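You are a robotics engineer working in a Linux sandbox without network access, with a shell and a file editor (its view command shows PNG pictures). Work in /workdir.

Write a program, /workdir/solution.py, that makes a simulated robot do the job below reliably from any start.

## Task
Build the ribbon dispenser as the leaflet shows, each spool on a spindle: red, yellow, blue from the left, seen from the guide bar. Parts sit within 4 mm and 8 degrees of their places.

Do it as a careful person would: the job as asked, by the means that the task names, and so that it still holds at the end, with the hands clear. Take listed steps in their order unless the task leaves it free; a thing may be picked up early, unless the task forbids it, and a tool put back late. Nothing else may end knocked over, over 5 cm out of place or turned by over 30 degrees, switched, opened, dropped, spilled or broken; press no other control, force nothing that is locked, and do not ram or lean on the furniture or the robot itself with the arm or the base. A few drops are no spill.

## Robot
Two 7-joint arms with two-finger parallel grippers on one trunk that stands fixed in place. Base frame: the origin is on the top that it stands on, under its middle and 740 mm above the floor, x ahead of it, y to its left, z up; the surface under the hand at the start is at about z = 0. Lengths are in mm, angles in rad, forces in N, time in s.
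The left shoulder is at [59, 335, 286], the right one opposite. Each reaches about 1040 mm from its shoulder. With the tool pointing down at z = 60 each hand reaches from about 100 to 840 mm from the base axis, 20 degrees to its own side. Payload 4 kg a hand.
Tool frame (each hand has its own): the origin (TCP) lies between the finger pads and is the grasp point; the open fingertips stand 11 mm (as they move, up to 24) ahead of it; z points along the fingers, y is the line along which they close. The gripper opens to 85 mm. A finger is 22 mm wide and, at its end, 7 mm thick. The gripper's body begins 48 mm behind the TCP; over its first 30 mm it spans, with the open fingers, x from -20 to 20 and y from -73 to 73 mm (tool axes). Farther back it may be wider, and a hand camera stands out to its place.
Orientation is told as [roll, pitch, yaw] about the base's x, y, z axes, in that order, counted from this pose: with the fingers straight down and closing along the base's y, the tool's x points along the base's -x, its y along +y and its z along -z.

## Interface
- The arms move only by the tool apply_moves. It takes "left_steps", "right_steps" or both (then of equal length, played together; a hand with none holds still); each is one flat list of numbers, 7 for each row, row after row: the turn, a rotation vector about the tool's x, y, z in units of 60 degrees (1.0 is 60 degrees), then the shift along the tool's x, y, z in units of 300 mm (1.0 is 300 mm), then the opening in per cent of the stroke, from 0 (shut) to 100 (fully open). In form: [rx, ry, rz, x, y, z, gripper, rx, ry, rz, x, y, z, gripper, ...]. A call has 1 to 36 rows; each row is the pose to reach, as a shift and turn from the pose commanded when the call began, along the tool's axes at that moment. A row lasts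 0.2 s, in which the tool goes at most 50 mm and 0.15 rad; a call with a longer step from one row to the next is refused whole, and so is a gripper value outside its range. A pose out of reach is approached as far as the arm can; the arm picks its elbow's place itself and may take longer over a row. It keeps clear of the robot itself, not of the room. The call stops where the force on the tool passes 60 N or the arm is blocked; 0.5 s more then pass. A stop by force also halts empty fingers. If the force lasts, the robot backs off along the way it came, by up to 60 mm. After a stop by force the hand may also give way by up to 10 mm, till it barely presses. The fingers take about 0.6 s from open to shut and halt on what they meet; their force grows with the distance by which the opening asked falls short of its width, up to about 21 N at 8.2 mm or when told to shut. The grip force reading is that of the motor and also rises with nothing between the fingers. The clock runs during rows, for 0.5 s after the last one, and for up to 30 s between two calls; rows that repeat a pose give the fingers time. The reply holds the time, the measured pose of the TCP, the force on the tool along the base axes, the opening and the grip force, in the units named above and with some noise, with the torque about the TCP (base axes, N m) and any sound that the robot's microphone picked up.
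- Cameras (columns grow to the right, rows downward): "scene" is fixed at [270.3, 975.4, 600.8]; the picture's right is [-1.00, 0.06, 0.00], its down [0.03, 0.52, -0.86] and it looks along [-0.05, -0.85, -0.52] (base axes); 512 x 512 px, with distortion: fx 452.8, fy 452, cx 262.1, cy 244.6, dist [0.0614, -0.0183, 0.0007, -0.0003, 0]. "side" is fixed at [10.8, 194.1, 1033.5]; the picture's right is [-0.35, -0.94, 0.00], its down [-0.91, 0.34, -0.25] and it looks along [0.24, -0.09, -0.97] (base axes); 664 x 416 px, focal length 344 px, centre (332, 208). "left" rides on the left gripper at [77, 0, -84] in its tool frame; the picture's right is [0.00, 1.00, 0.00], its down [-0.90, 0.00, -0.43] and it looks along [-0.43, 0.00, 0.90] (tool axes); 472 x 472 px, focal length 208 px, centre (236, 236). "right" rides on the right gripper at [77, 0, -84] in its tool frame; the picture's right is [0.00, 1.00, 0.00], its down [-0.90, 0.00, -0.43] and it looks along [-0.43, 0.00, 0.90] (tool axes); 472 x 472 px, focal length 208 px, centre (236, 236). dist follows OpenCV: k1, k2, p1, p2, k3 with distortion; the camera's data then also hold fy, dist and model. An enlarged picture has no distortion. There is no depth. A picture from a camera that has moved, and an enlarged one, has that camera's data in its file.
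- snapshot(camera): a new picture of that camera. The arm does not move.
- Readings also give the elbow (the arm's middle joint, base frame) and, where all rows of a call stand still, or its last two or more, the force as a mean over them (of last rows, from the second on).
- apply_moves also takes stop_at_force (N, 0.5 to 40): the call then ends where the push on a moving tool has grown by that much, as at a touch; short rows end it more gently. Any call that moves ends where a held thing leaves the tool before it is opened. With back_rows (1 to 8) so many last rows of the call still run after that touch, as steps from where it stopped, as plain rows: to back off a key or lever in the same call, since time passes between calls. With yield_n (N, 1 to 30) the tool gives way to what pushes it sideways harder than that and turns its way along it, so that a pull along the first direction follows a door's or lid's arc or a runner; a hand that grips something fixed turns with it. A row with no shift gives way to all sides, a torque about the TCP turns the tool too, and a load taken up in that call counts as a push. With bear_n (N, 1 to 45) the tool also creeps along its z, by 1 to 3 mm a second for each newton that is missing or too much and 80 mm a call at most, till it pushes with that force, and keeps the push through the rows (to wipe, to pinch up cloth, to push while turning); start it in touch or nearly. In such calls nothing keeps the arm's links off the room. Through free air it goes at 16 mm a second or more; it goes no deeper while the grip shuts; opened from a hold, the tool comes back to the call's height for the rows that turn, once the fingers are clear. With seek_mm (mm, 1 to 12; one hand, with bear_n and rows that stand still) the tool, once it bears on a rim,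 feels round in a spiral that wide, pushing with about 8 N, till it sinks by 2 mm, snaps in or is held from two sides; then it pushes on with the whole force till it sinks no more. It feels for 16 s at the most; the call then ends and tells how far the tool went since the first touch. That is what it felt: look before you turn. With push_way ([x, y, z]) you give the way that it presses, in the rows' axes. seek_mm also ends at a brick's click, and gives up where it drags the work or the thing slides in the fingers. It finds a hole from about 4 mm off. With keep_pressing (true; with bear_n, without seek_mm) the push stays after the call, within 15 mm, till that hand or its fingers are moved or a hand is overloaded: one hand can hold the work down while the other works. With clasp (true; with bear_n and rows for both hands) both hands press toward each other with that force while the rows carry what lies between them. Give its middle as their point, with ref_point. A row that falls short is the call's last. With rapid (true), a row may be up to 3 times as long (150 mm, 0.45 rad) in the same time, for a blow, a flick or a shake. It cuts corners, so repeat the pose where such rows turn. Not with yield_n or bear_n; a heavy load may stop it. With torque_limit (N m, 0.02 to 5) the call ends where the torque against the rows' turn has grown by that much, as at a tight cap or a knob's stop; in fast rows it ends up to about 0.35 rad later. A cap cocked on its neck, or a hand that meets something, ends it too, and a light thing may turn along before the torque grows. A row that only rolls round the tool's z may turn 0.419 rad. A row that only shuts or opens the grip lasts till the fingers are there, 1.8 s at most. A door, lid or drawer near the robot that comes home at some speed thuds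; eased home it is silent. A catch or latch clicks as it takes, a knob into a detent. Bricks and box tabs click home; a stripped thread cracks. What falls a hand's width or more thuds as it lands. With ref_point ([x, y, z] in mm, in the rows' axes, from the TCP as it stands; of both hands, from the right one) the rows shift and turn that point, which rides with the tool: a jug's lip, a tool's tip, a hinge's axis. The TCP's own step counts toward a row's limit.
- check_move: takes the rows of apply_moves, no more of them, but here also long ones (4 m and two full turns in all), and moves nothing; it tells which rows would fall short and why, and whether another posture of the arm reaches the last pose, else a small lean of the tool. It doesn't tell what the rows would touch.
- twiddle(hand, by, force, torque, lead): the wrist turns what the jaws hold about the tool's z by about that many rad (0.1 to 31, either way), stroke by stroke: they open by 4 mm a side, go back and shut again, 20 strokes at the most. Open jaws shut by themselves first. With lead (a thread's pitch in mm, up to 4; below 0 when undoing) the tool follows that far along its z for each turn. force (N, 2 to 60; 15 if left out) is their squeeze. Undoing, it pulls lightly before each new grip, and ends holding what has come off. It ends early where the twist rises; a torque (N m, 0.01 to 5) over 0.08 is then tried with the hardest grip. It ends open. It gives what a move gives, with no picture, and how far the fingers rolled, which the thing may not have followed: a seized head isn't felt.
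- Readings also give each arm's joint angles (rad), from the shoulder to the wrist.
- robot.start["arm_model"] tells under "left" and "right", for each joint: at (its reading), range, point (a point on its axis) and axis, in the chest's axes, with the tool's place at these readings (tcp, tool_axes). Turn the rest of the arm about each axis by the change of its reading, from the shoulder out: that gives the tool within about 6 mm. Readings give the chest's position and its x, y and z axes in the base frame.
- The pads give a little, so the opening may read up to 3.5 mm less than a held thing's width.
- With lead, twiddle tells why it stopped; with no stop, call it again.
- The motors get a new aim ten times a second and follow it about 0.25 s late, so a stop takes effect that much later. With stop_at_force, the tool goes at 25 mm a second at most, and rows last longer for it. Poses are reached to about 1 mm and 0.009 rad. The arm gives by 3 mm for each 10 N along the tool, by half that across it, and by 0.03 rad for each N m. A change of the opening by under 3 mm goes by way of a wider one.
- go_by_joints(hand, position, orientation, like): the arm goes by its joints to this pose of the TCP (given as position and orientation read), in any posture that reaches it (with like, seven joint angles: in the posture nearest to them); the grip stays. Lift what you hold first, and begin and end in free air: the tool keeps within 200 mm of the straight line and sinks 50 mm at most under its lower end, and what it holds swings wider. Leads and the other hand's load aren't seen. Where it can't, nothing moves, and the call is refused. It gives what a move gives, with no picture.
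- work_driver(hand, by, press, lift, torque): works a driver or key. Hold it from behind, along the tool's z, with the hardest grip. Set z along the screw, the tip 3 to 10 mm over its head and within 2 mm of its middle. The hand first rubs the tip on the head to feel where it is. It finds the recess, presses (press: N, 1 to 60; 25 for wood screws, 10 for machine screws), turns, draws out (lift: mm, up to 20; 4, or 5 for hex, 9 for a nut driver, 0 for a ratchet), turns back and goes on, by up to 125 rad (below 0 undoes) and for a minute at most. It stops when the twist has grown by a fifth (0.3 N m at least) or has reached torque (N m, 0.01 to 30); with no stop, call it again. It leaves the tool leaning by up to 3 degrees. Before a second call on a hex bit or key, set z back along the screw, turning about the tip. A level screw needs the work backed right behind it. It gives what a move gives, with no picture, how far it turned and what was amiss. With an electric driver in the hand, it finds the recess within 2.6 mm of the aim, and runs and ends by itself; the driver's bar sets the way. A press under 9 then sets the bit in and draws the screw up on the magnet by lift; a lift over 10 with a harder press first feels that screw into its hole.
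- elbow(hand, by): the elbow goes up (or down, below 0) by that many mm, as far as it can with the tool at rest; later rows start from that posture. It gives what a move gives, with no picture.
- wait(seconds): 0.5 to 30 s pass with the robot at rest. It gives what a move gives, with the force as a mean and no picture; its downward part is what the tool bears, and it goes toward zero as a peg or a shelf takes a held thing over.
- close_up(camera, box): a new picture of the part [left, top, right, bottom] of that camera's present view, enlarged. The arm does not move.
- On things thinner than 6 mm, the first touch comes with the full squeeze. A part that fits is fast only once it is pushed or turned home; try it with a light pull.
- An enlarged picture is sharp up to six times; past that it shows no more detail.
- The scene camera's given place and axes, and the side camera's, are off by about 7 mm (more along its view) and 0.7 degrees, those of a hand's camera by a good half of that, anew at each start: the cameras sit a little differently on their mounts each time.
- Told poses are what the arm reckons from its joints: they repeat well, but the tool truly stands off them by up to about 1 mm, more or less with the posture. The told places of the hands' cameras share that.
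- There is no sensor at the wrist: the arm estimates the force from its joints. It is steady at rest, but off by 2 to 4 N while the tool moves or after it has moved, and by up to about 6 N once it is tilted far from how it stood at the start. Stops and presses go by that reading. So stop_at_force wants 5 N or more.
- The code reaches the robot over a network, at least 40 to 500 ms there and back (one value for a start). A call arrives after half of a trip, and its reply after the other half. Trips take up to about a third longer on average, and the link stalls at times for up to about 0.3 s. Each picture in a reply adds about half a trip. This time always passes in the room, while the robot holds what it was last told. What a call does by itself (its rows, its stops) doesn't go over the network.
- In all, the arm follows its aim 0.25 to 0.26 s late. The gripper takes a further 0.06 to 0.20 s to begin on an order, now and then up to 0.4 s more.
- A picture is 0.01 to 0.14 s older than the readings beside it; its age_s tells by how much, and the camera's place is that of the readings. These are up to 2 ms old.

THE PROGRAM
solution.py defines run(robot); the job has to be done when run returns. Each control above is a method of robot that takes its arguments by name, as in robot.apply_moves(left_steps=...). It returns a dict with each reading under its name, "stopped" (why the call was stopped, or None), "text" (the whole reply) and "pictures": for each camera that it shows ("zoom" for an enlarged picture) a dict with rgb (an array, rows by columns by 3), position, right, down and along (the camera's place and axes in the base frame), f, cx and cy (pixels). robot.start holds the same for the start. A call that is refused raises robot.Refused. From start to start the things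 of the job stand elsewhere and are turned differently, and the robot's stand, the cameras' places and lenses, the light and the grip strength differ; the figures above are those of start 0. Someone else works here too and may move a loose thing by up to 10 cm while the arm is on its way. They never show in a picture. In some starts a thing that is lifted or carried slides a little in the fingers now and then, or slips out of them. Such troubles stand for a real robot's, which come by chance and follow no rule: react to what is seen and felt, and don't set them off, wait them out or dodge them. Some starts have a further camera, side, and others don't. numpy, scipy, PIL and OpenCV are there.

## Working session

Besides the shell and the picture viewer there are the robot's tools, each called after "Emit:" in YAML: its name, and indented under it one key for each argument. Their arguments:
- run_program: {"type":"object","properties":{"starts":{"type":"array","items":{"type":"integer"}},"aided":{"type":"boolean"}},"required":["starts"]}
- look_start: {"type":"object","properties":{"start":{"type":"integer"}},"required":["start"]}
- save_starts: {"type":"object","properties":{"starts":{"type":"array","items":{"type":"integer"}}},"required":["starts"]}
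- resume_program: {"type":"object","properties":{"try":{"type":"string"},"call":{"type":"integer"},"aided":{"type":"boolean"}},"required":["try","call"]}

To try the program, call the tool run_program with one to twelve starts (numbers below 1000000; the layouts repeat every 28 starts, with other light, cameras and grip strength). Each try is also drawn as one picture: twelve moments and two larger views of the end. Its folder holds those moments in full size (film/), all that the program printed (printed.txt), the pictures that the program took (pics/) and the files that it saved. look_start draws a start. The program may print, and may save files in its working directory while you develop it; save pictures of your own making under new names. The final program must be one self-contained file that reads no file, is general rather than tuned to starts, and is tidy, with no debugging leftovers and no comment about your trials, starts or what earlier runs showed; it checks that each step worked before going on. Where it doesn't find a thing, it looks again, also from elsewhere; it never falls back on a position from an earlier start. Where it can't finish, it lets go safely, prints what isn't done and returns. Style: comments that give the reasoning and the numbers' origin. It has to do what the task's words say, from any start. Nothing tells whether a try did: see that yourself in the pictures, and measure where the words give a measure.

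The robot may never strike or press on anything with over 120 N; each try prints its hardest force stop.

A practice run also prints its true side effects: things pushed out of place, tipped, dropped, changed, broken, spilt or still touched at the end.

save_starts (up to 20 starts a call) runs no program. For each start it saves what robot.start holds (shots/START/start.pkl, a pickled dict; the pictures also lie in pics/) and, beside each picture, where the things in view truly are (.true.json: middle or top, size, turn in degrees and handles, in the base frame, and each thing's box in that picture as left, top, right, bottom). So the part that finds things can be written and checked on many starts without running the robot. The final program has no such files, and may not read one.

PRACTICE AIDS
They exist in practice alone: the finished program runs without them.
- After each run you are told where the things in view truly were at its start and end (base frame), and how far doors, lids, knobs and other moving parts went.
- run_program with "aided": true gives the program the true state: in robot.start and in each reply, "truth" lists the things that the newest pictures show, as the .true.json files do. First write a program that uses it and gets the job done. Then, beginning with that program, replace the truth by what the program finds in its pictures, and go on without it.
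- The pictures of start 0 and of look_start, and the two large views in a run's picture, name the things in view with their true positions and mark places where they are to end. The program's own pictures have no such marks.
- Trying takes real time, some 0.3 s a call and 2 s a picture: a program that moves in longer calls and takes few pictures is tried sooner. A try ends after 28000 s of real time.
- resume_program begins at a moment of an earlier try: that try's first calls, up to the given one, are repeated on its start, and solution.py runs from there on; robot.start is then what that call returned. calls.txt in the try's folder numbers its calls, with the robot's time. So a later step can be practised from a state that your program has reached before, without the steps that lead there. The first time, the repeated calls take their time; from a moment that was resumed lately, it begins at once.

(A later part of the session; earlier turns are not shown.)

Emit:
run_program:
  starts: [200,201,202,203,204,205,206,207,208,209,210,211]

```text
start 200: the program ran to its end; ended at 31 s after 12 calls; force stops 0; side effects: none; picture: runs/009_start200/film.png
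truly, at the start (base frame, mm): dispenser base middle [237.0, 245.0, 11.0], turned -173.0 degrees; dispenser cheek middle [214.0, -36.0, 37.0], turned -101.0 degrees; dispenser cheek middle [146.0, -92.0, 37.0], turned 114.0 degrees; dispenser cheek middle [281.0, -133.0, 37.0], turned -75.0 degrees; dispenser cheek middle [122.0, -217.0, 37.0], turned -83.0 degrees; spool spindle middle [238.0, 17.0, 20.0], turned -169.0 degrees; red ribbon spool middle [250.0, 395.0, 38.0], turned 167.0 degrees; spool spindle middle [281.0, 26.0, 20.0], turned 12.0 degrees; yellow ribbon spool middle [335.0, 376.0, 38.0], turned 167.0 degrees; spool spindle middle [326.0, 35.0, 20.0], turned -168.0 degrees; blue ribbon spool middle [164.0, 415.0, 38.0], turned 167.0 degrees; guide bar middle [392.0, 97.0, 10.0], turned -101.0 degrees; spindle rest middle [281.0, 26.0, 10.0], turned -79.0 degrees; leaflet middle [557.0, 234.0, 133.0], turned -91.0 degrees; spool rest middle [247.0, 396.0, 8.0], turned -103.0 degrees; ribbon carton middle [660.0, 600.0, 40.0], turned -87.0 degrees
truly, at the end (base frame, mm): dispenser base middle [237.0, 245.0, 11.0], turned -173.0 degrees; dispenser cheek middle [214.0, -36.0, 37.0], turned -101.0 degrees; dispenser cheek middle [146.0, -92.0, 37.0], turned 114.0 degrees; dispenser cheek middle [281.0, -133.0, 37.0], turned -75.0 degrees; dispenser cheek middle [122.0, -217.0, 37.0], turned -83.0 degrees; spool spindle middle [238.0, 17.0, 20.0], turned -169.0 degrees; red ribbon spool middle [250.0, 395.0, 38.0], turned 167.0 degrees; spool spindle middle [281.0, 26.0, 20.0], turned 12.0 degrees; yellow ribbon spool middle [335.0, 376.0, 38.0], turned 167.0 degrees; spool spindle middle [326.0, 35.0, 20.0], turned -168.0 degrees; blue ribbon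 spool middle [164.0, 415.0, 38.0], turned 167.0 degrees; guide bar middle [392.0, 97.0, 10.0], turned -101.0 degrees; spindle rest middle [281.0, 26.0, 10.0], turned -79.0 degrees; leaflet middle [557.0, 234.0, 133.0], turned -91.0 degrees; spool rest middle [247.0, 396.0, 8.0], turned -103.0 degrees; ribbon carton middle [660.0, 600.0, 40.0], turned -87.0 degrees
None [-0.019  0.    -0.023 -0.002  0.003  0.001 -0.003]
None [-0.049  0.    -0.063 -0.002  0.013  0.    -0.013]
None [ 0.002  0.     0.009  0.    -0.007  0.002  0.007]
None [ 0.014 -0.002  0.014  0.004  0.    -0.004  0.004]
real s 29 cpu 0

start 201: the program ran to its end; ended at 32 s after 12 calls; force stops 0; side effects: none; picture: runs/009_start201/film.png
truly, at the start (base frame, mm): dispenser base middle [181.0, 239.0, 11.0], turned -132.0 degrees; dispenser cheek middle [79.0, 118.0, 37.0], turned -133.0 degrees; dispenser cheek middle [33.0, 99.0, 37.0], turned 59.0 degrees; dispenser cheek middle [92.0, -126.0, 37.0], turned -159.0 degrees; dispenser cheek middle [18.0, -155.0, 37.0], turned -117.0 degrees; spool spindle middle [133.0, -58.0, 20.0], turned 171.0 degrees; red ribbon spool middle [432.0, 322.0, 38.0], turned 156.0 degrees; spool spindle middle [176.0, -65.0, 20.0], turned -8.0 degrees; yellow ribbon spool middle [512.0, 287.0, 38.0], turned 156.0 degrees; spool spindle middle [222.0, -72.0, 20.0], turned 172.0 degrees; blue ribbon spool middle [351.0, 358.0, 38.0], turned 156.0 degrees; guide bar middle [322.0, 42.0, 10.0], turned 66.0 degrees; leaflet middle [526.0, -95.0, 133.0], turned -134.0 degrees; spindle rest middle [177.0, -65.0, 10.0], turned -99.0 degrees; spool rest middle [430.0, 323.0, 8.0], turned -114.0 degrees
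truly, at the end (base frame, mm): dispenser base middle [181.0, 239.0, 11.0], turned -132.0 degrees; dispenser cheek middle [79.0, 118.0, 37.0], turned -133.0 degrees; dispenser cheek middle [33.0, 99.0, 37.0], turned 59.0 degrees; dispenser cheek middle [92.0, -126.0, 37.0], turned -159.0 degrees; dispenser cheek middle [18.0, -155.0, 37.0], turned -117.0 degrees; spool spindle middle [133.0, -58.0, 20.0], turned 171.0 degrees; red ribbon spool middle [432.0, 322.0, 38.0], turned 156.0 degrees; spool spindle middle [176.0, -65.0, 20.0], turned -8.0 degrees; yellow ribbon spool middle [512.0, 287.0, 38.0], turned 156.0 degrees; spool spindle middle [222.0, -72.0, 20.0], turned 172.0 degrees; blue ribbon spool middle [351.0, 358.0, 38.0], turned 156.0 degrees; guide bar middle [322.0, 42.0, 10.0], turned 66.0 degrees; leaflet middle [526.0, -95.0, 133.0], turned -134.0 degrees; spindle rest middle [177.0, -65.0, 10.0], turned -99.0 degrees; spool rest middle [430.0, 323.0, 8.0], turned -114.0 degrees
None [-0.05   0.002 -0.057 -0.001  0.008  0.    -0.015]
None [-0.056 -0.006 -0.067  0.001  0.006 -0.005 -0.009]
None [-1.30000000e-02  5.00000000e-03 -1.50000000e-02 -3.00000000e-03
  3.00000000e-03  5.00000000e-03 -8.32667268e-17]
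None [ 0.023 -0.005  0.028  0.005 -0.007 -0.007  0.006]
real s 30 cpu 0

start 202: the program ran to its end; ended at 31 s after 12 calls; force stops 0; side effects: none; picture: runs/009_start202/film.png
truly, at the start (base frame, mm): dispenser base middle [415.0, 25.0, 11.0], turned 2.0 degrees; dispenser cheek middle [239.0, -6.0, 37.0], turned 169.0 degrees; dispenser cheek middle [227.0, 125.0, 37.0], turned -26.0 degrees; dispenser cheek middle [111.0, 160.0, 37.0], turned 157.0 degrees; dispenser cheek middle [-8.0, 170.0, 37.0], turned 162.0 degrees; spool spindle middle [172.0, -74.0, 20.0], turned 59.0 degrees; red ribbon spool middle [610.0, 17.0, 38.0], turned 96.0 degrees; spool spindle middle [150.0, -112.0, 20.0], turned -119.0 degrees; yellow ribbon spool middle [619.0, -70.0, 38.0], turned 96.0 degrees; spool spindle middle [126.0, -152.0, 20.0], turned 60.0 degrees; blue ribbon spool middle [602.0, 105.0, 38.0], turned 96.0 degrees; guide bar middle [382.0, -157.0, 10.0], turned -155.0 degrees; leaflet middle [435.0, -330.0, 133.0], turned 176.0 degrees; spool rest middle [610.0, 20.0, 8.0], turned -174.0 degrees; ribbon carton middle [800.0, -360.0, 40.0], turned -177.0 degrees; spindle rest middle [149.0, -113.0, 10.0], turned 149.0 degrees
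truly, at the end (base frame, mm): dispenser base middle [415.0, 25.0, 11.0], turned 2.0 degrees; dispenser cheek middle [239.0, -6.0, 37.0], turned 169.0 degrees; dispenser cheek middle [227.0, 125.0, 37.0], turned -26.0 degrees; dispenser cheek middle [111.0, 160.0, 37.0], turned 157.0 degrees; dispenser cheek middle [-8.0, 170.0, 37.0], turned 162.0 degrees; spool spindle middle [172.0, -74.0, 20.0], turned 59.0 degrees; red ribbon spool middle [610.0, 17.0, 38.0], turned 96.0 degrees; spool spindle middle [150.0, -112.0, 20.0], turned -119.0 degrees; yellow ribbon spool middle [619.0, -70.0, 38.0], turned 96.0 degrees; spool spindle middle [126.0, -152.0, 20.0], turned 60.0 degrees; blue ribbon spool middle [602.0, 105.0, 38.0], turned 96.0 degrees; guide bar middle [382.0, -157.0, 10.0], turned -155.0 degrees; leaflet middle [435.0, -330.0, 133.0], turned 176.0 degrees; spool rest middle [610.0, 20.0, 8.0], turned -174.0 degrees; ribbon carton middle [800.0, -360.0, 40.0], turned -177.0 degrees
None [ 0.039 -0.007  0.049  0.    -0.012  0.     0.011]
None [ 0.057 -0.019  0.082  0.003 -0.025 -0.007  0.026]
None [ 0.016 -0.006  0.024 -0.002 -0.012  0.     0.013]
None [ 0.04  -0.028  0.093  0.004 -0.051 -0.017  0.042]
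real s 29 cpu 0

start 203: the program ran to its end; ended at 34 s after 12 calls; force stops 0; side effects: none; picture: runs/009_start203/film.png
truly, at the start (base frame, mm): dispenser base middle [254.0, -6.0, 11.0], turned 56.0 degrees; dispenser cheek middle [128.0, -212.0, 37.0], turned -100.0 degrees; dispenser cheek middle [141.0, -160.0, 37.0], turned 69.0 degrees; dispenser cheek middle [215.0, -289.0, 37.0], turned -110.0 degrees; dispenser cheek middle [367.0, -414.0, 37.0], turned -117.0 degrees; spool spindle middle [337.0, -250.0, 20.0], turned 160.0 degrees; red ribbon spool middle [239.0, 228.0, 38.0], turned -157.0 degrees; spool spindle middle [378.0, -265.0, 20.0], turned -19.0 degrees; yellow ribbon spool middle [320.0, 262.0, 38.0], turned -157.0 degrees; spool spindle middle [422.0, -281.0, 20.0], turned 161.0 degrees; blue ribbon spool middle [158.0, 194.0, 38.0], turned -157.0 degrees; guide bar middle [417.0, -121.0, 10.0], turned -104.0 degrees; leaflet middle [626.0, -14.0, 133.0], turned -93.0 degrees; bow carton middle [660.0, -480.0, 55.0], turned -98.0 degrees; spindle rest middle [379.0, -265.0, 10.0], turned -110.0 degrees; spool rest middle [237.0, 227.0, 8.0], turned -67.0 degrees
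truly, at the end (base frame, mm): dispenser base middle [254.0, -6.0, 11.0], turned 56.0 degrees; dispenser cheek middle [128.0, -212.0, 37.0], turned -100.0 degrees; dispenser cheek middle [141.0, -160.0, 37.0], turned 69.0 degrees; dispenser cheek middle [215.0, -289.0, 37.0], turned -110.0 degrees; dispenser cheek middle [367.0, -414.0, 37.0], turned -117.0 degrees; spool spindle middle [337.0, -250.0, 20.0], turned 160.0 degrees; red ribbon spool middle [239.0, 228.0, 38.0], turned -157.0 degrees; spool spindle middle [378.0, -265.0, 20.0], turned -19.0 degrees; yellow ribbon spool middle [320.0, 262.0, 38.0], turned -157.0 degrees; spool spindle middle [422.0, -281.0, 20.0], turned 161.0 degrees; blue ribbon spool middle [158.0, 194.0, 38.0], turned -157.0 degrees; guide bar middle [417.0, -121.0, 10.0], turned -104.0 degrees; leaflet middle [626.0, -14.0, 133.0], turned -93.0 degrees; bow carton middle [660.0, -480.0, 55.0], turned -98.0 degrees; spindle rest middle [379.0, -265.0, 10.0], turned -110.0 degrees; spool rest middle [237.0, 227.0, 8.0], turned -67.0 degrees
None [ 0.018  0.     0.024 -0.003 -0.011  0.     0.006]
None [ 0.007 -0.004  0.014  0.001 -0.005 -0.002  0.007]
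None [-0.032 -0.017 -0.061 -0.003  0.028 -0.01  -0.03 ]
None [-0.005 -0.007 -0.014  0.001  0.007 -0.005 -0.005]
real s 28 cpu 0

start 204: the program ran to its end; ended at 30 s after 12 calls; force stops 0; side effects: none; picture: runs/009_start204/film.png
truly, at the start (base frame, mm): dispenser base middle [333.0, 64.0, 11.0], turned 111.0 degrees; dispenser cheek middle [189.0, 135.0, 37.0], turned 163.0 degrees; dispenser cheek middle [104.0, 150.0, 37.0], turned 21.0 degrees; dispenser cheek middle [193.0, 28.0, 37.0], turned -143.0 degrees; dispenser cheek middle [34.0, 179.0, 37.0], turned 161.0 degrees; spool spindle middle [171.0, -95.0, 20.0], turned 70.0 degrees; red ribbon spool middle [607.0, 32.0, 38.0], turned 120.0 degrees; spool spindle middle [156.0, -136.0, 20.0], turned -109.0 degrees; yellow ribbon spool middle [651.0, -44.0, 38.0], turned 120.0 degrees; spool spindle middle [140.0, -180.0, 20.0], turned 71.0 degrees; blue ribbon spool middle [564.0, 109.0, 38.0], turned 120.0 degrees; guide bar middle [325.0, -134.0, 10.0], turned 166.0 degrees; leaflet middle [460.0, -316.0, 133.0], turned 175.0 degrees; spool rest middle [606.0, 34.0, 8.0], turned -150.0 degrees; spindle rest middle [156.0, -137.0, 10.0], turned 160.0 degrees
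truly, at the end (base frame, mm): dispenser base middle [333.0, 64.0, 11.0], turned 111.0 degrees; dispenser cheek middle [189.0, 135.0, 37.0], turned 163.0 degrees; dispenser cheek middle [104.0, 150.0, 37.0], turned 21.0 degrees; dispenser cheek middle [193.0, 28.0, 37.0], turned -143.0 degrees; dispenser cheek middle [34.0, 179.0, 37.0], turned 161.0 degrees; spool spindle middle [171.0, -95.0, 20.0], turned 70.0 degrees; red ribbon spool middle [607.0, 32.0, 38.0], turned 120.0 degrees; spool spindle middle [156.0, -136.0, 20.0], turned -109.0 degrees; yellow ribbon spool middle [651.0, -44.0, 38.0], turned 120.0 degrees; spool spindle middle [140.0, -180.0, 20.0], turned 71.0 degrees; blue ribbon spool middle [564.0, 109.0, 38.0], turned 120.0 degrees; guide bar middle [325.0, -134.0, 10.0], turned 166.0 degrees; leaflet middle [460.0, -316.0, 133.0], turned 175.0 degrees; spool rest middle [606.0, 34.0, 8.0], turned -150.0 degrees; spindle rest middle [156.0, -137.0, 10.0], turned 160.0 degrees
None [ 0.032 -0.014  0.051 -0.004 -0.021 -0.001  0.021]
None [ 0.031 -0.023  0.062  0.002 -0.028 -0.009  0.032]
None [-0.013  0.007 -0.02  -0.003  0.007  0.005 -0.005]
None [ 0.03  -0.015  0.051  0.005 -0.02  -0.009  0.019]
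real s 32 cpu 0

start 205: the program ran to its end; ended at 31 s after 12 calls; force stops 0; side effects: none; picture: runs/009_start205/film.png
truly, at the start (base frame, mm): dispenser base middle [231.0, 242.0, 11.0], turned 42.0 degrees; dispenser cheek middle [198.0, 6.0, 37.0], turned -79.0 degrees; dispenser cheek middle [306.0, 17.0, 37.0], turned 73.0 degrees; dispenser cheek middle [281.0, -98.0, 37.0], turned -91.0 degrees; dispenser cheek middle [165.0, -93.0, 37.0], turned -106.0 degrees; spool spindle middle [327.0, -44.0, 20.0], turned -175.0 degrees; red ribbon spool middle [289.0, 406.0, 38.0], turned -180.0 degrees; spool spindle middle [370.0, -40.0, 20.0], turned 7.0 degrees; yellow ribbon spool middle [377.0, 406.0, 38.0], turned -180.0 degrees; spool spindle middle [416.0, -35.0, 20.0], turned -173.0 degrees; blue ribbon spool middle [201.0, 405.0, 38.0], turned -180.0 degrees; guide bar middle [430.0, 123.0, 10.0], turned 94.0 degrees; spindle rest middle [371.0, -40.0, 10.0], turned -84.0 degrees; ribbon carton middle [610.0, 650.0, 40.0], turned -87.0 degrees; leaflet middle [577.0, 265.0, 133.0], turned -88.0 degrees; spool rest middle [287.0, 406.0, 8.0], turned -90.0 degrees
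truly, at the end (base frame, mm): dispenser base middle [231.0, 242.0, 11.0], turned 42.0 degrees; dispenser cheek middle [198.0, 6.0, 37.0], turned -79.0 degrees; dispenser cheek middle [306.0, 17.0, 37.0], turned 73.0 degrees; dispenser cheek middle [281.0, -98.0, 37.0], turned -91.0 degrees; dispenser cheek middle [165.0, -93.0, 37.0], turned -106.0 degrees; spool spindle middle [327.0, -44.0, 20.0], turned -175.0 degrees; red ribbon spool middle [289.0, 406.0, 38.0], turned -180.0 degrees; spool spindle middle [370.0, -40.0, 20.0], turned 7.0 degrees; yellow ribbon spool middle [377.0, 406.0, 38.0], turned -180.0 degrees; spool spindle middle [416.0, -35.0, 20.0], turned -173.0 degrees; blue ribbon spool middle [201.0, 405.0, 38.0], turned -180.0 degrees; guide bar middle [430.0, 123.0, 10.0], turned 94.0 degrees; spindle rest middle [371.0, -40.0, 10.0], turned -84.0 degrees; ribbon carton middle [610.0, 650.0, 40.0], turned -87.0 degrees; leaflet middle [577.0, 265.0, 133.0], turned -88.0 degrees; spool rest middle [287.0, 406.0, 8.0], turned -90.0 degrees
None [-0.016  0.    -0.024 -0.001  0.009  0.    -0.013]
None [ 0.005 -0.003  0.005  0.005 -0.002 -0.007  0.002]
None [-0.003  0.001 -0.005 -0.007  0.     0.007  0.004]
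None [ 0.019 -0.003  0.03   0.007 -0.011 -0.007  0.004]
real s 26 cpu 0

start 206: the program ran to its end; ended at 31 s after 12 calls; force stops 0; side effects: none; picture: runs/009_start206/film.png
truly, at the start (base frame, mm): dispenser base middle [184.0, 169.0, 11.0], turned -10.0 degrees; dispenser cheek middle [180.0, 30.0, 37.0], turned -51.0 degrees; dispenser cheek middle [142.0, -50.0, 37.0], turned 86.0 degrees; dispenser cheek middle [212.0, -98.0, 37.0], turned -108.0 degrees; dispenser cheek middle [101.0, -125.0, 37.0], turned -64.0 degrees; spool spindle middle [290.0, -30.0, 20.0], turned -161.0 degrees; red ribbon spool middle [222.0, 482.0, 38.0], turned -160.0 degrees; spool spindle middle [331.0, -16.0, 20.0], turned 21.0 degrees; yellow ribbon spool middle [304.0, 512.0, 38.0], turned -160.0 degrees; spool spindle middle [374.0, 0.0, 20.0], turned -160.0 degrees; blue ribbon spool middle [139.0, 451.0, 38.0], turned -160.0 degrees; guide bar middle [358.0, 131.0, 10.0], turned 100.0 degrees; leaflet middle [535.0, 292.0, 133.0], turned -94.0 degrees; spindle rest middle [331.0, -15.0, 10.0], turned -71.0 degrees; ribbon carton middle [610.0, 650.0, 40.0], turned -87.0 degrees; spool rest middle [220.0, 481.0, 8.0], turned -70.0 degrees
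truly, at the end (base frame, mm): dispenser base middle [184.0, 169.0, 11.0], turned -10.0 degrees; dispenser cheek middle [180.0, 30.0, 37.0], turned -51.0 degrees; dispenser cheek middle [142.0, -50.0, 37.0], turned 86.0 degrees; dispenser cheek middle [212.0, -98.0, 37.0], turned -108.0 degrees; dispenser cheek middle [101.0, -125.0, 37.0], turned -64.0 degrees; spool spindle middle [290.0, -30.0, 20.0], turned -161.0 degrees; red ribbon spool middle [222.0, 482.0, 38.0], turned -160.0 degrees; spool spindle middle [331.0, -16.0, 20.0], turned 21.0 degrees; yellow ribbon spool middle [304.0, 512.0, 38.0], turned -160.0 degrees; spool spindle middle [374.0, 0.0, 20.0], turned -160.0 degrees; blue ribbon spool middle [139.0, 451.0, 38.0], turned -160.0 degrees; guide bar middle [358.0, 131.0, 10.0], turned 100.0 degrees; leaflet middle [535.0, 292.0, 133.0], turned -94.0 degrees; spindle rest middle [331.0, -15.0, 10.0], turned -71.0 degrees; ribbon carton middle [610.0, 650.0, 40.0], turned -87.0 degrees; spool rest middle [220.0, 481.0, 8.0], turned -70.0 degrees
None [-0.04  -0.003 -0.059 -0.005  0.021  0.    -0.024]
None [-0.037 -0.011 -0.06   0.003  0.019 -0.011 -0.019]
None [ 0.004  0.002  0.004 -0.003 -0.002  0.003  0.002]
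None [ 0.022 -0.006  0.035  0.008 -0.012 -0.009  0.009]
real s 27 cpu 0

start 207: the program ran to its end; ended at 32 s after 12 calls; force stops 0; side effects: none; picture: runs/009_start207/film.png
truly, at the start (base frame, mm): dispenser base middle [245.0, 229.0, 11.0], turned 177.0 degrees; dispenser cheek middle [126.0, 47.0, 37.0], turned -98.0 degrees; dispenser cheek middle [235.0, -32.0, 37.0], turned 106.0 degrees; dispenser cheek middle [122.0, -116.0, 37.0], turned -124.0 degrees; dispenser cheek middle [260.0, -130.0, 37.0], turned -103.0 degrees; spool spindle middle [341.0, -81.0, 20.0], turned -175.0 degrees; red ribbon spool middle [256.0, 389.0, 38.0], turned 178.0 degrees; spool spindle middle [384.0, -76.0, 20.0], turned 7.0 degrees; yellow ribbon spool middle [344.0, 386.0, 38.0], turned 178.0 degrees; spool spindle middle [430.0, -72.0, 20.0], turned -174.0 degrees; blue ribbon spool middle [168.0, 392.0, 38.0], turned 178.0 degrees; guide bar middle [436.0, 144.0, 10.0], turned 77.0 degrees; spindle rest middle [385.0, -76.0, 10.0], turned -84.0 degrees; leaflet middle [618.0, 236.0, 133.0], turned -95.0 degrees; spool rest middle [254.0, 389.0, 8.0], turned -92.0 degrees; ribbon carton middle [660.0, 600.0, 40.0], turned -87.0 degrees
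truly, at the end (base frame, mm): dispenser base middle [245.0, 229.0, 11.0], turned 177.0 degrees; dispenser cheek middle [126.0, 47.0, 37.0], turned -98.0 degrees; dispenser cheek middle [235.0, -32.0, 37.0], turned 106.0 degrees; dispenser cheek middle [122.0, -116.0, 37.0], turned -124.0 degrees; dispenser cheek middle [260.0, -130.0, 37.0], turned -103.0 degrees; spool spindle middle [341.0, -81.0, 20.0], turned -175.0 degrees; red ribbon spool middle [256.0, 389.0, 38.0], turned 178.0 degrees; spool spindle middle [384.0, -76.0, 20.0], turned 7.0 degrees; yellow ribbon spool middle [344.0, 386.0, 38.0], turned 178.0 degrees; spool spindle middle [430.0, -72.0, 20.0], turned -174.0 degrees; blue ribbon spool middle [168.0, 392.0, 38.0], turned 178.0 degrees; guide bar middle [436.0, 144.0, 10.0], turned 77.0 degrees; spindle rest middle [385.0, -76.0, 10.0], turned -84.0 degrees; spool rest middle [254.0, 389.0, 8.0], turned -92.0 degrees; leaflet middle [618.0, 236.0, 133.0], turned -95.0 degrees; ribbon carton middle [660.0, 600.0, 40.0], turned -87.0 degrees
None [-0.047 -0.001 -0.063  0.     0.014 -0.002 -0.016]
None [-0.035 -0.002 -0.042 -0.002  0.007  0.002 -0.007]
None [-0.007  0.002 -0.009 -0.005  0.     0.004 -0.005]
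None [ 0.019 -0.004  0.028  0.009 -0.009 -0.011  0.012]
real s 31 cpu 0

start 208: the program ran to its end; ended at 29 s after 12 calls; force stops 0; side effects: none; picture: runs/009_start208/film.png
truly, at the start (base frame, mm): dispenser base middle [180.0, 127.0, 11.0], turned 39.0 degrees; dispenser cheek middle [179.0, -89.0, 37.0], turned -75.0 degrees; dispenser cheek middle [288.0, -135.0, 37.0], turned 97.0 degrees; dispenser cheek middle [174.0, -179.0, 37.0], turned -67.0 degrees; dispenser cheek middle [198.0, -297.0, 37.0], turned -128.0 degrees; spool spindle middle [377.0, -167.0, 20.0], turned 159.0 degrees; red ribbon spool middle [248.0, 311.0, 38.0], turned -172.0 degrees; spool spindle middle [418.0, -183.0, 20.0], turned -20.0 degrees; yellow ribbon spool middle [335.0, 323.0, 38.0], turned -172.0 degrees; spool spindle middle [461.0, -199.0, 20.0], turned 160.0 degrees; blue ribbon spool middle [160.0, 299.0, 38.0], turned -172.0 degrees; guide bar middle [408.0, -5.0, 10.0], turned 128.0 degrees; leaflet middle [631.0, 138.0, 133.0], turned -88.0 degrees; spindle rest middle [419.0, -183.0, 10.0], turned -111.0 degrees; spool rest middle [245.0, 311.0, 8.0], turned -82.0 degrees; ribbon carton middle [660.0, 500.0, 40.0], turned -87.0 degrees
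truly, at the end (base frame, mm): dispenser base middle [180.0, 127.0, 11.0], turned 39.0 degrees; dispenser cheek middle [179.0, -89.0, 37.0], turned -75.0 degrees; dispenser cheek middle [288.0, -135.0, 37.0], turned 97.0 degrees; dispenser cheek middle [174.0, -179.0, 37.0], turned -67.0 degrees; dispenser cheek middle [198.0, -297.0, 37.0], turned -128.0 degrees; spool spindle middle [377.0, -167.0, 20.0], turned 159.0 degrees; red ribbon spool middle [248.0, 311.0, 38.0], turned -172.0 degrees; spool spindle middle [418.0, -183.0, 20.0], turned -20.0 degrees; yellow ribbon spool middle [335.0, 323.0, 38.0], turned -172.0 degrees; spool spindle middle [461.0, -199.0, 20.0], turned 160.0 degrees; blue ribbon spool middle [160.0, 299.0, 38.0], turned -172.0 degrees; guide bar middle [408.0, -5.0, 10.0], turned 128.0 degrees; leaflet middle [631.0, 138.0, 133.0], turned -88.0 degrees; spindle rest middle [419.0, -183.0, 10.0], turned -111.0 degrees; spool rest middle [245.0, 311.0, 8.0], turned -82.0 degrees; ribbon carton middle [660.0, 500.0, 40.0], turned -87.0 degrees
None [ 0.023 -0.017  0.052 -0.004 -0.028 -0.006  0.026]
None [ 0.005 -0.011  0.021  0.004 -0.014 -0.011  0.013]
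None [ 0.014  0.     0.023 -0.004 -0.009  0.002  0.01 ]
None [-0.004 -0.001 -0.007  0.004  0.002 -0.005 -0.002]
real s 32 cpu 0

start 209: the program ran to its end; ended at 32 s after 12 calls; force stops 0; side effects: none; picture: runs/009_start209/film.png
truly, at the start (base frame, mm): dispenser base middle [263.0, 144.0, 11.0], turned 92.0 degrees; dispenser cheek middle [297.0, -14.0, 37.0], turned -80.0 degrees; dispenser cheek middle [245.0, -87.0, 37.0], turned 100.0 degrees; dispenser cheek middle [148.0, -156.0, 37.0], turned -106.0 degrees; dispenser cheek middle [375.0, -149.0, 37.0], turned -71.0 degrees; spool spindle middle [445.0, -85.0, 20.0], turned -148.0 degrees; red ribbon spool middle [347.0, 388.0, 38.0], turned -159.0 degrees; spool spindle middle [482.0, -62.0, 20.0], turned 33.0 degrees; yellow ribbon spool middle [429.0, 420.0, 38.0], turned -159.0 degrees; spool spindle middle [521.0, -37.0, 20.0], turned -147.0 degrees; blue ribbon spool middle [265.0, 356.0, 38.0], turned -159.0 degrees; guide bar middle [402.0, 97.0, 10.0], turned 72.0 degrees; ribbon carton middle [660.0, 600.0, 40.0], turned -87.0 degrees; spool rest middle [345.0, 387.0, 8.0], turned -69.0 degrees; spindle rest middle [483.0, -62.0, 10.0], turned -58.0 degrees; leaflet middle [604.0, 218.0, 133.0], turned -92.0 degrees
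truly, at the end (base frame, mm): dispenser base middle [263.0, 144.0, 11.0], turned 92.0 degrees; dispenser cheek middle [297.0, -14.0, 37.0], turned -80.0 degrees; dispenser cheek middle [245.0, -87.0, 37.0], turned 100.0 degrees; dispenser cheek middle [148.0, -156.0, 37.0], turned -106.0 degrees; dispenser cheek middle [375.0, -149.0, 37.0], turned -71.0 degrees; spool spindle middle [445.0, -85.0, 20.0], turned -148.0 degrees; red ribbon spool middle [347.0, 388.0, 38.0], turned -159.0 degrees; spool spindle middle [482.0, -62.0, 20.0], turned 33.0 degrees; yellow ribbon spool middle [429.0, 420.0, 38.0], turned -159.0 degrees; spool spindle middle [521.0, -37.0, 20.0], turned -147.0 degrees; blue ribbon spool middle [265.0, 356.0, 38.0], turned -159.0 degrees; guide bar middle [402.0, 97.0, 10.0], turned 72.0 degrees; spindle rest middle [483.0, -62.0, 10.0], turned -58.0 degrees; ribbon carton middle [660.0, 600.0, 40.0], turned -87.0 degrees; spool rest middle [345.0, 387.0, 8.0], turned -69.0 degrees; leaflet middle [604.0, 218.0, 133.0], turned -92.0 degrees
None [-0.019 -0.003 -0.035 -0.002  0.015  0.    -0.015]
None [-0.037 -0.01  -0.06   0.004  0.023 -0.012 -0.023]
None [ 0.009  0.     0.018  0.    -0.01   0.002  0.005]
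None [ 0.003 -0.005  0.005  0.005  0.    -0.007  0.009]
real s 29 cpu 0

start 210: the program ran to its end; ended at 32 s after 12 calls; force stops 0; side effects: none; picture: runs/009_start210/film.png
truly, at the start (base frame, mm): dispenser base middle [138.0, 155.0, 11.0], turned 153.0 degrees; dispenser cheek middle [107.0, 24.0, 37.0], turned -108.0 degrees; dispenser cheek middle [256.0, -37.0, 37.0], turned 113.0 degrees; dispenser cheek middle [240.0, -93.0, 37.0], turned -77.0 degrees; dispenser cheek middle [139.0, -89.0, 37.0], turned -109.0 degrees; spool spindle middle [350.0, 3.0, 20.0], turned 146.0 degrees; red ribbon spool middle [179.0, 442.0, 38.0], turned 175.0 degrees; spool spindle middle [386.0, -21.0, 20.0], turned -32.0 degrees; yellow ribbon spool middle [267.0, 434.0, 38.0], turned 175.0 degrees; spool spindle middle [425.0, -46.0, 20.0], turned 148.0 degrees; blue ribbon spool middle [92.0, 450.0, 38.0], turned 175.0 degrees; guide bar middle [293.0, 318.0, 10.0], turned 6.0 degrees; leaflet middle [587.0, 174.0, 133.0], turned -92.0 degrees; ribbon carton middle [610.0, 650.0, 40.0], turned -87.0 degrees; spindle rest middle [387.0, -21.0, 10.0], turned -123.0 degrees; spool rest middle [177.0, 442.0, 8.0], turned -95.0 degrees
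truly, at the end (base frame, mm): dispenser base middle [138.0, 155.0, 11.0], turned 153.0 degrees; dispenser cheek middle [107.0, 24.0, 37.0], turned -108.0 degrees; dispenser cheek middle [256.0, -37.0, 37.0], turned 113.0 degrees; dispenser cheek middle [240.0, -93.0, 37.0], turned -77.0 degrees; dispenser cheek middle [139.0, -89.0, 37.0], turned -109.0 degrees; spool spindle middle [350.0, 3.0, 20.0], turned 146.0 degrees; red ribbon spool middle [179.0, 442.0, 38.0], turned 175.0 degrees; spool spindle middle [386.0, -21.0, 20.0], turned -32.0 degrees; yellow ribbon spool middle [267.0, 434.0, 38.0], turned 175.0 degrees; spool spindle middle [425.0, -46.0, 20.0], turned 148.0 degrees; blue ribbon spool middle [92.0, 450.0, 38.0], turned 175.0 degrees; guide bar middle [293.0, 318.0, 10.0], turned 6.0 degrees; leaflet middle [587.0, 174.0, 133.0], turned -92.0 degrees; spindle rest middle [387.0, -21.0, 10.0], turned -123.0 degrees; ribbon carton middle [610.0, 650.0, 40.0], turned -87.0 degrees; spool rest middle [177.0, 442.0, 8.0], turned -95.0 degrees
None [-0.007  0.004 -0.013 -0.004  0.007  0.003 -0.008]
None [-0.028 -0.006 -0.04   0.005  0.01  -0.007 -0.01 ]
None [ 0.007  0.     0.019 -0.002 -0.012  0.004  0.011]
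None [ 0.001 -0.002  0.007  0.002 -0.004 -0.002  0.001]
real s 31 cpu 0

start 211: the program ran to its end; ended at 36 s after 12 calls; force stops 0; side effects: none; picture: runs/009_start211/film.png
truly, at the start (base frame, mm): dispenser base middle [303.0, 215.0, 11.0], turned -43.0 degrees; dispenser cheek middle [95.0, 165.0, 37.0], turned -161.0 degrees; dispenser cheek middle [69.0, 77.0, 37.0], turned 35.0 degrees; dispenser cheek middle [156.0, 51.0, 37.0], turned -145.0 degrees; dispenser cheek middle [172.0, -64.0, 37.0], turned -153.0 degrees; spool spindle middle [246.0, 14.0, 20.0], turned 107.0 degrees; red ribbon spool middle [498.0, 382.0, 38.0], turned 152.0 degrees; spool spindle middle [259.0, -28.0, 20.0], turned -71.0 degrees; yellow ribbon spool middle [576.0, 340.0, 38.0], turned 152.0 degrees; spool spindle middle [273.0, -72.0, 20.0], turned 109.0 degrees; blue ribbon spool middle [421.0, 423.0, 38.0], turned 152.0 degrees; guide bar middle [521.0, 181.0, 10.0], turned 41.0 degrees; leaflet middle [535.0, -75.0, 133.0], turned -131.0 degrees; spindle rest middle [260.0, -28.0, 10.0], turned -162.0 degrees; spool rest middle [496.0, 383.0, 8.0], turned -118.0 degrees
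truly, at the end (base frame, mm): dispenser base middle [303.0, 215.0, 11.0], turned -43.0 degrees; dispenser cheek middle [95.0, 165.0, 37.0], turned -161.0 degrees; dispenser cheek middle [69.0, 77.0, 37.0], turned 35.0 degrees; dispenser cheek middle [156.0, 51.0, 37.0], turned -145.0 degrees; dispenser cheek middle [172.0, -64.0, 37.0], turned -153.0 degrees; spool spindle middle [246.0, 14.0, 20.0], turned 107.0 degrees; red ribbon spool middle [498.0, 382.0, 38.0], turned 152.0 degrees; spool spindle middle [259.0, -28.0, 20.0], turned -71.0 degrees; yellow ribbon spool middle [576.0, 340.0, 38.0], turned 152.0 degrees; spool spindle middle [273.0, -72.0, 20.0], turned 109.0 degrees; blue ribbon spool middle [421.0, 423.0, 38.0], turned 152.0 degrees; guide bar middle [521.0, 181.0, 10.0], turned 41.0 degrees; leaflet middle [535.0, -75.0, 133.0], turned -131.0 degrees; spindle rest middle [260.0, -28.0, 10.0], turned -162.0 degrees; spool rest middle [496.0, 383.0, 8.0], turned -118.0 degrees
None [-0.019 -0.001 -0.037 -0.005  0.017  0.    -0.019]
None [-0.027 -0.009 -0.048  0.005  0.023 -0.013 -0.013]
None [-0.011  0.002 -0.015  0.     0.004  0.002 -0.003]
None [ 0.028 -0.005  0.043  0.005 -0.014 -0.006  0.012]
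real s 30 cpu 0
```

```bash
cd /workdir; ls runs; cat runs/*start200/printed.txt
```

```text
003_start0
004_start0
006_start7
007_start7
008_start7
009_start200
009_start201
009_start202
009_start203
009_start204
009_start205
009_start206
009_start207
009_start208
009_start209
009_start210
009_start211
None [-0.019  0.    -0.023 -0.002  0.003  0.001 -0.003]
None [-0.049  0.    -0.063 -0.002  0.013  0.    -0.013]
None [ 0.002  0.     0.009  0.    -0.007  0.002  0.007]
None [ 0.014 -0.002  0.014  0.004  0.    -0.004  0.004]
real s 29 cpu 0
```

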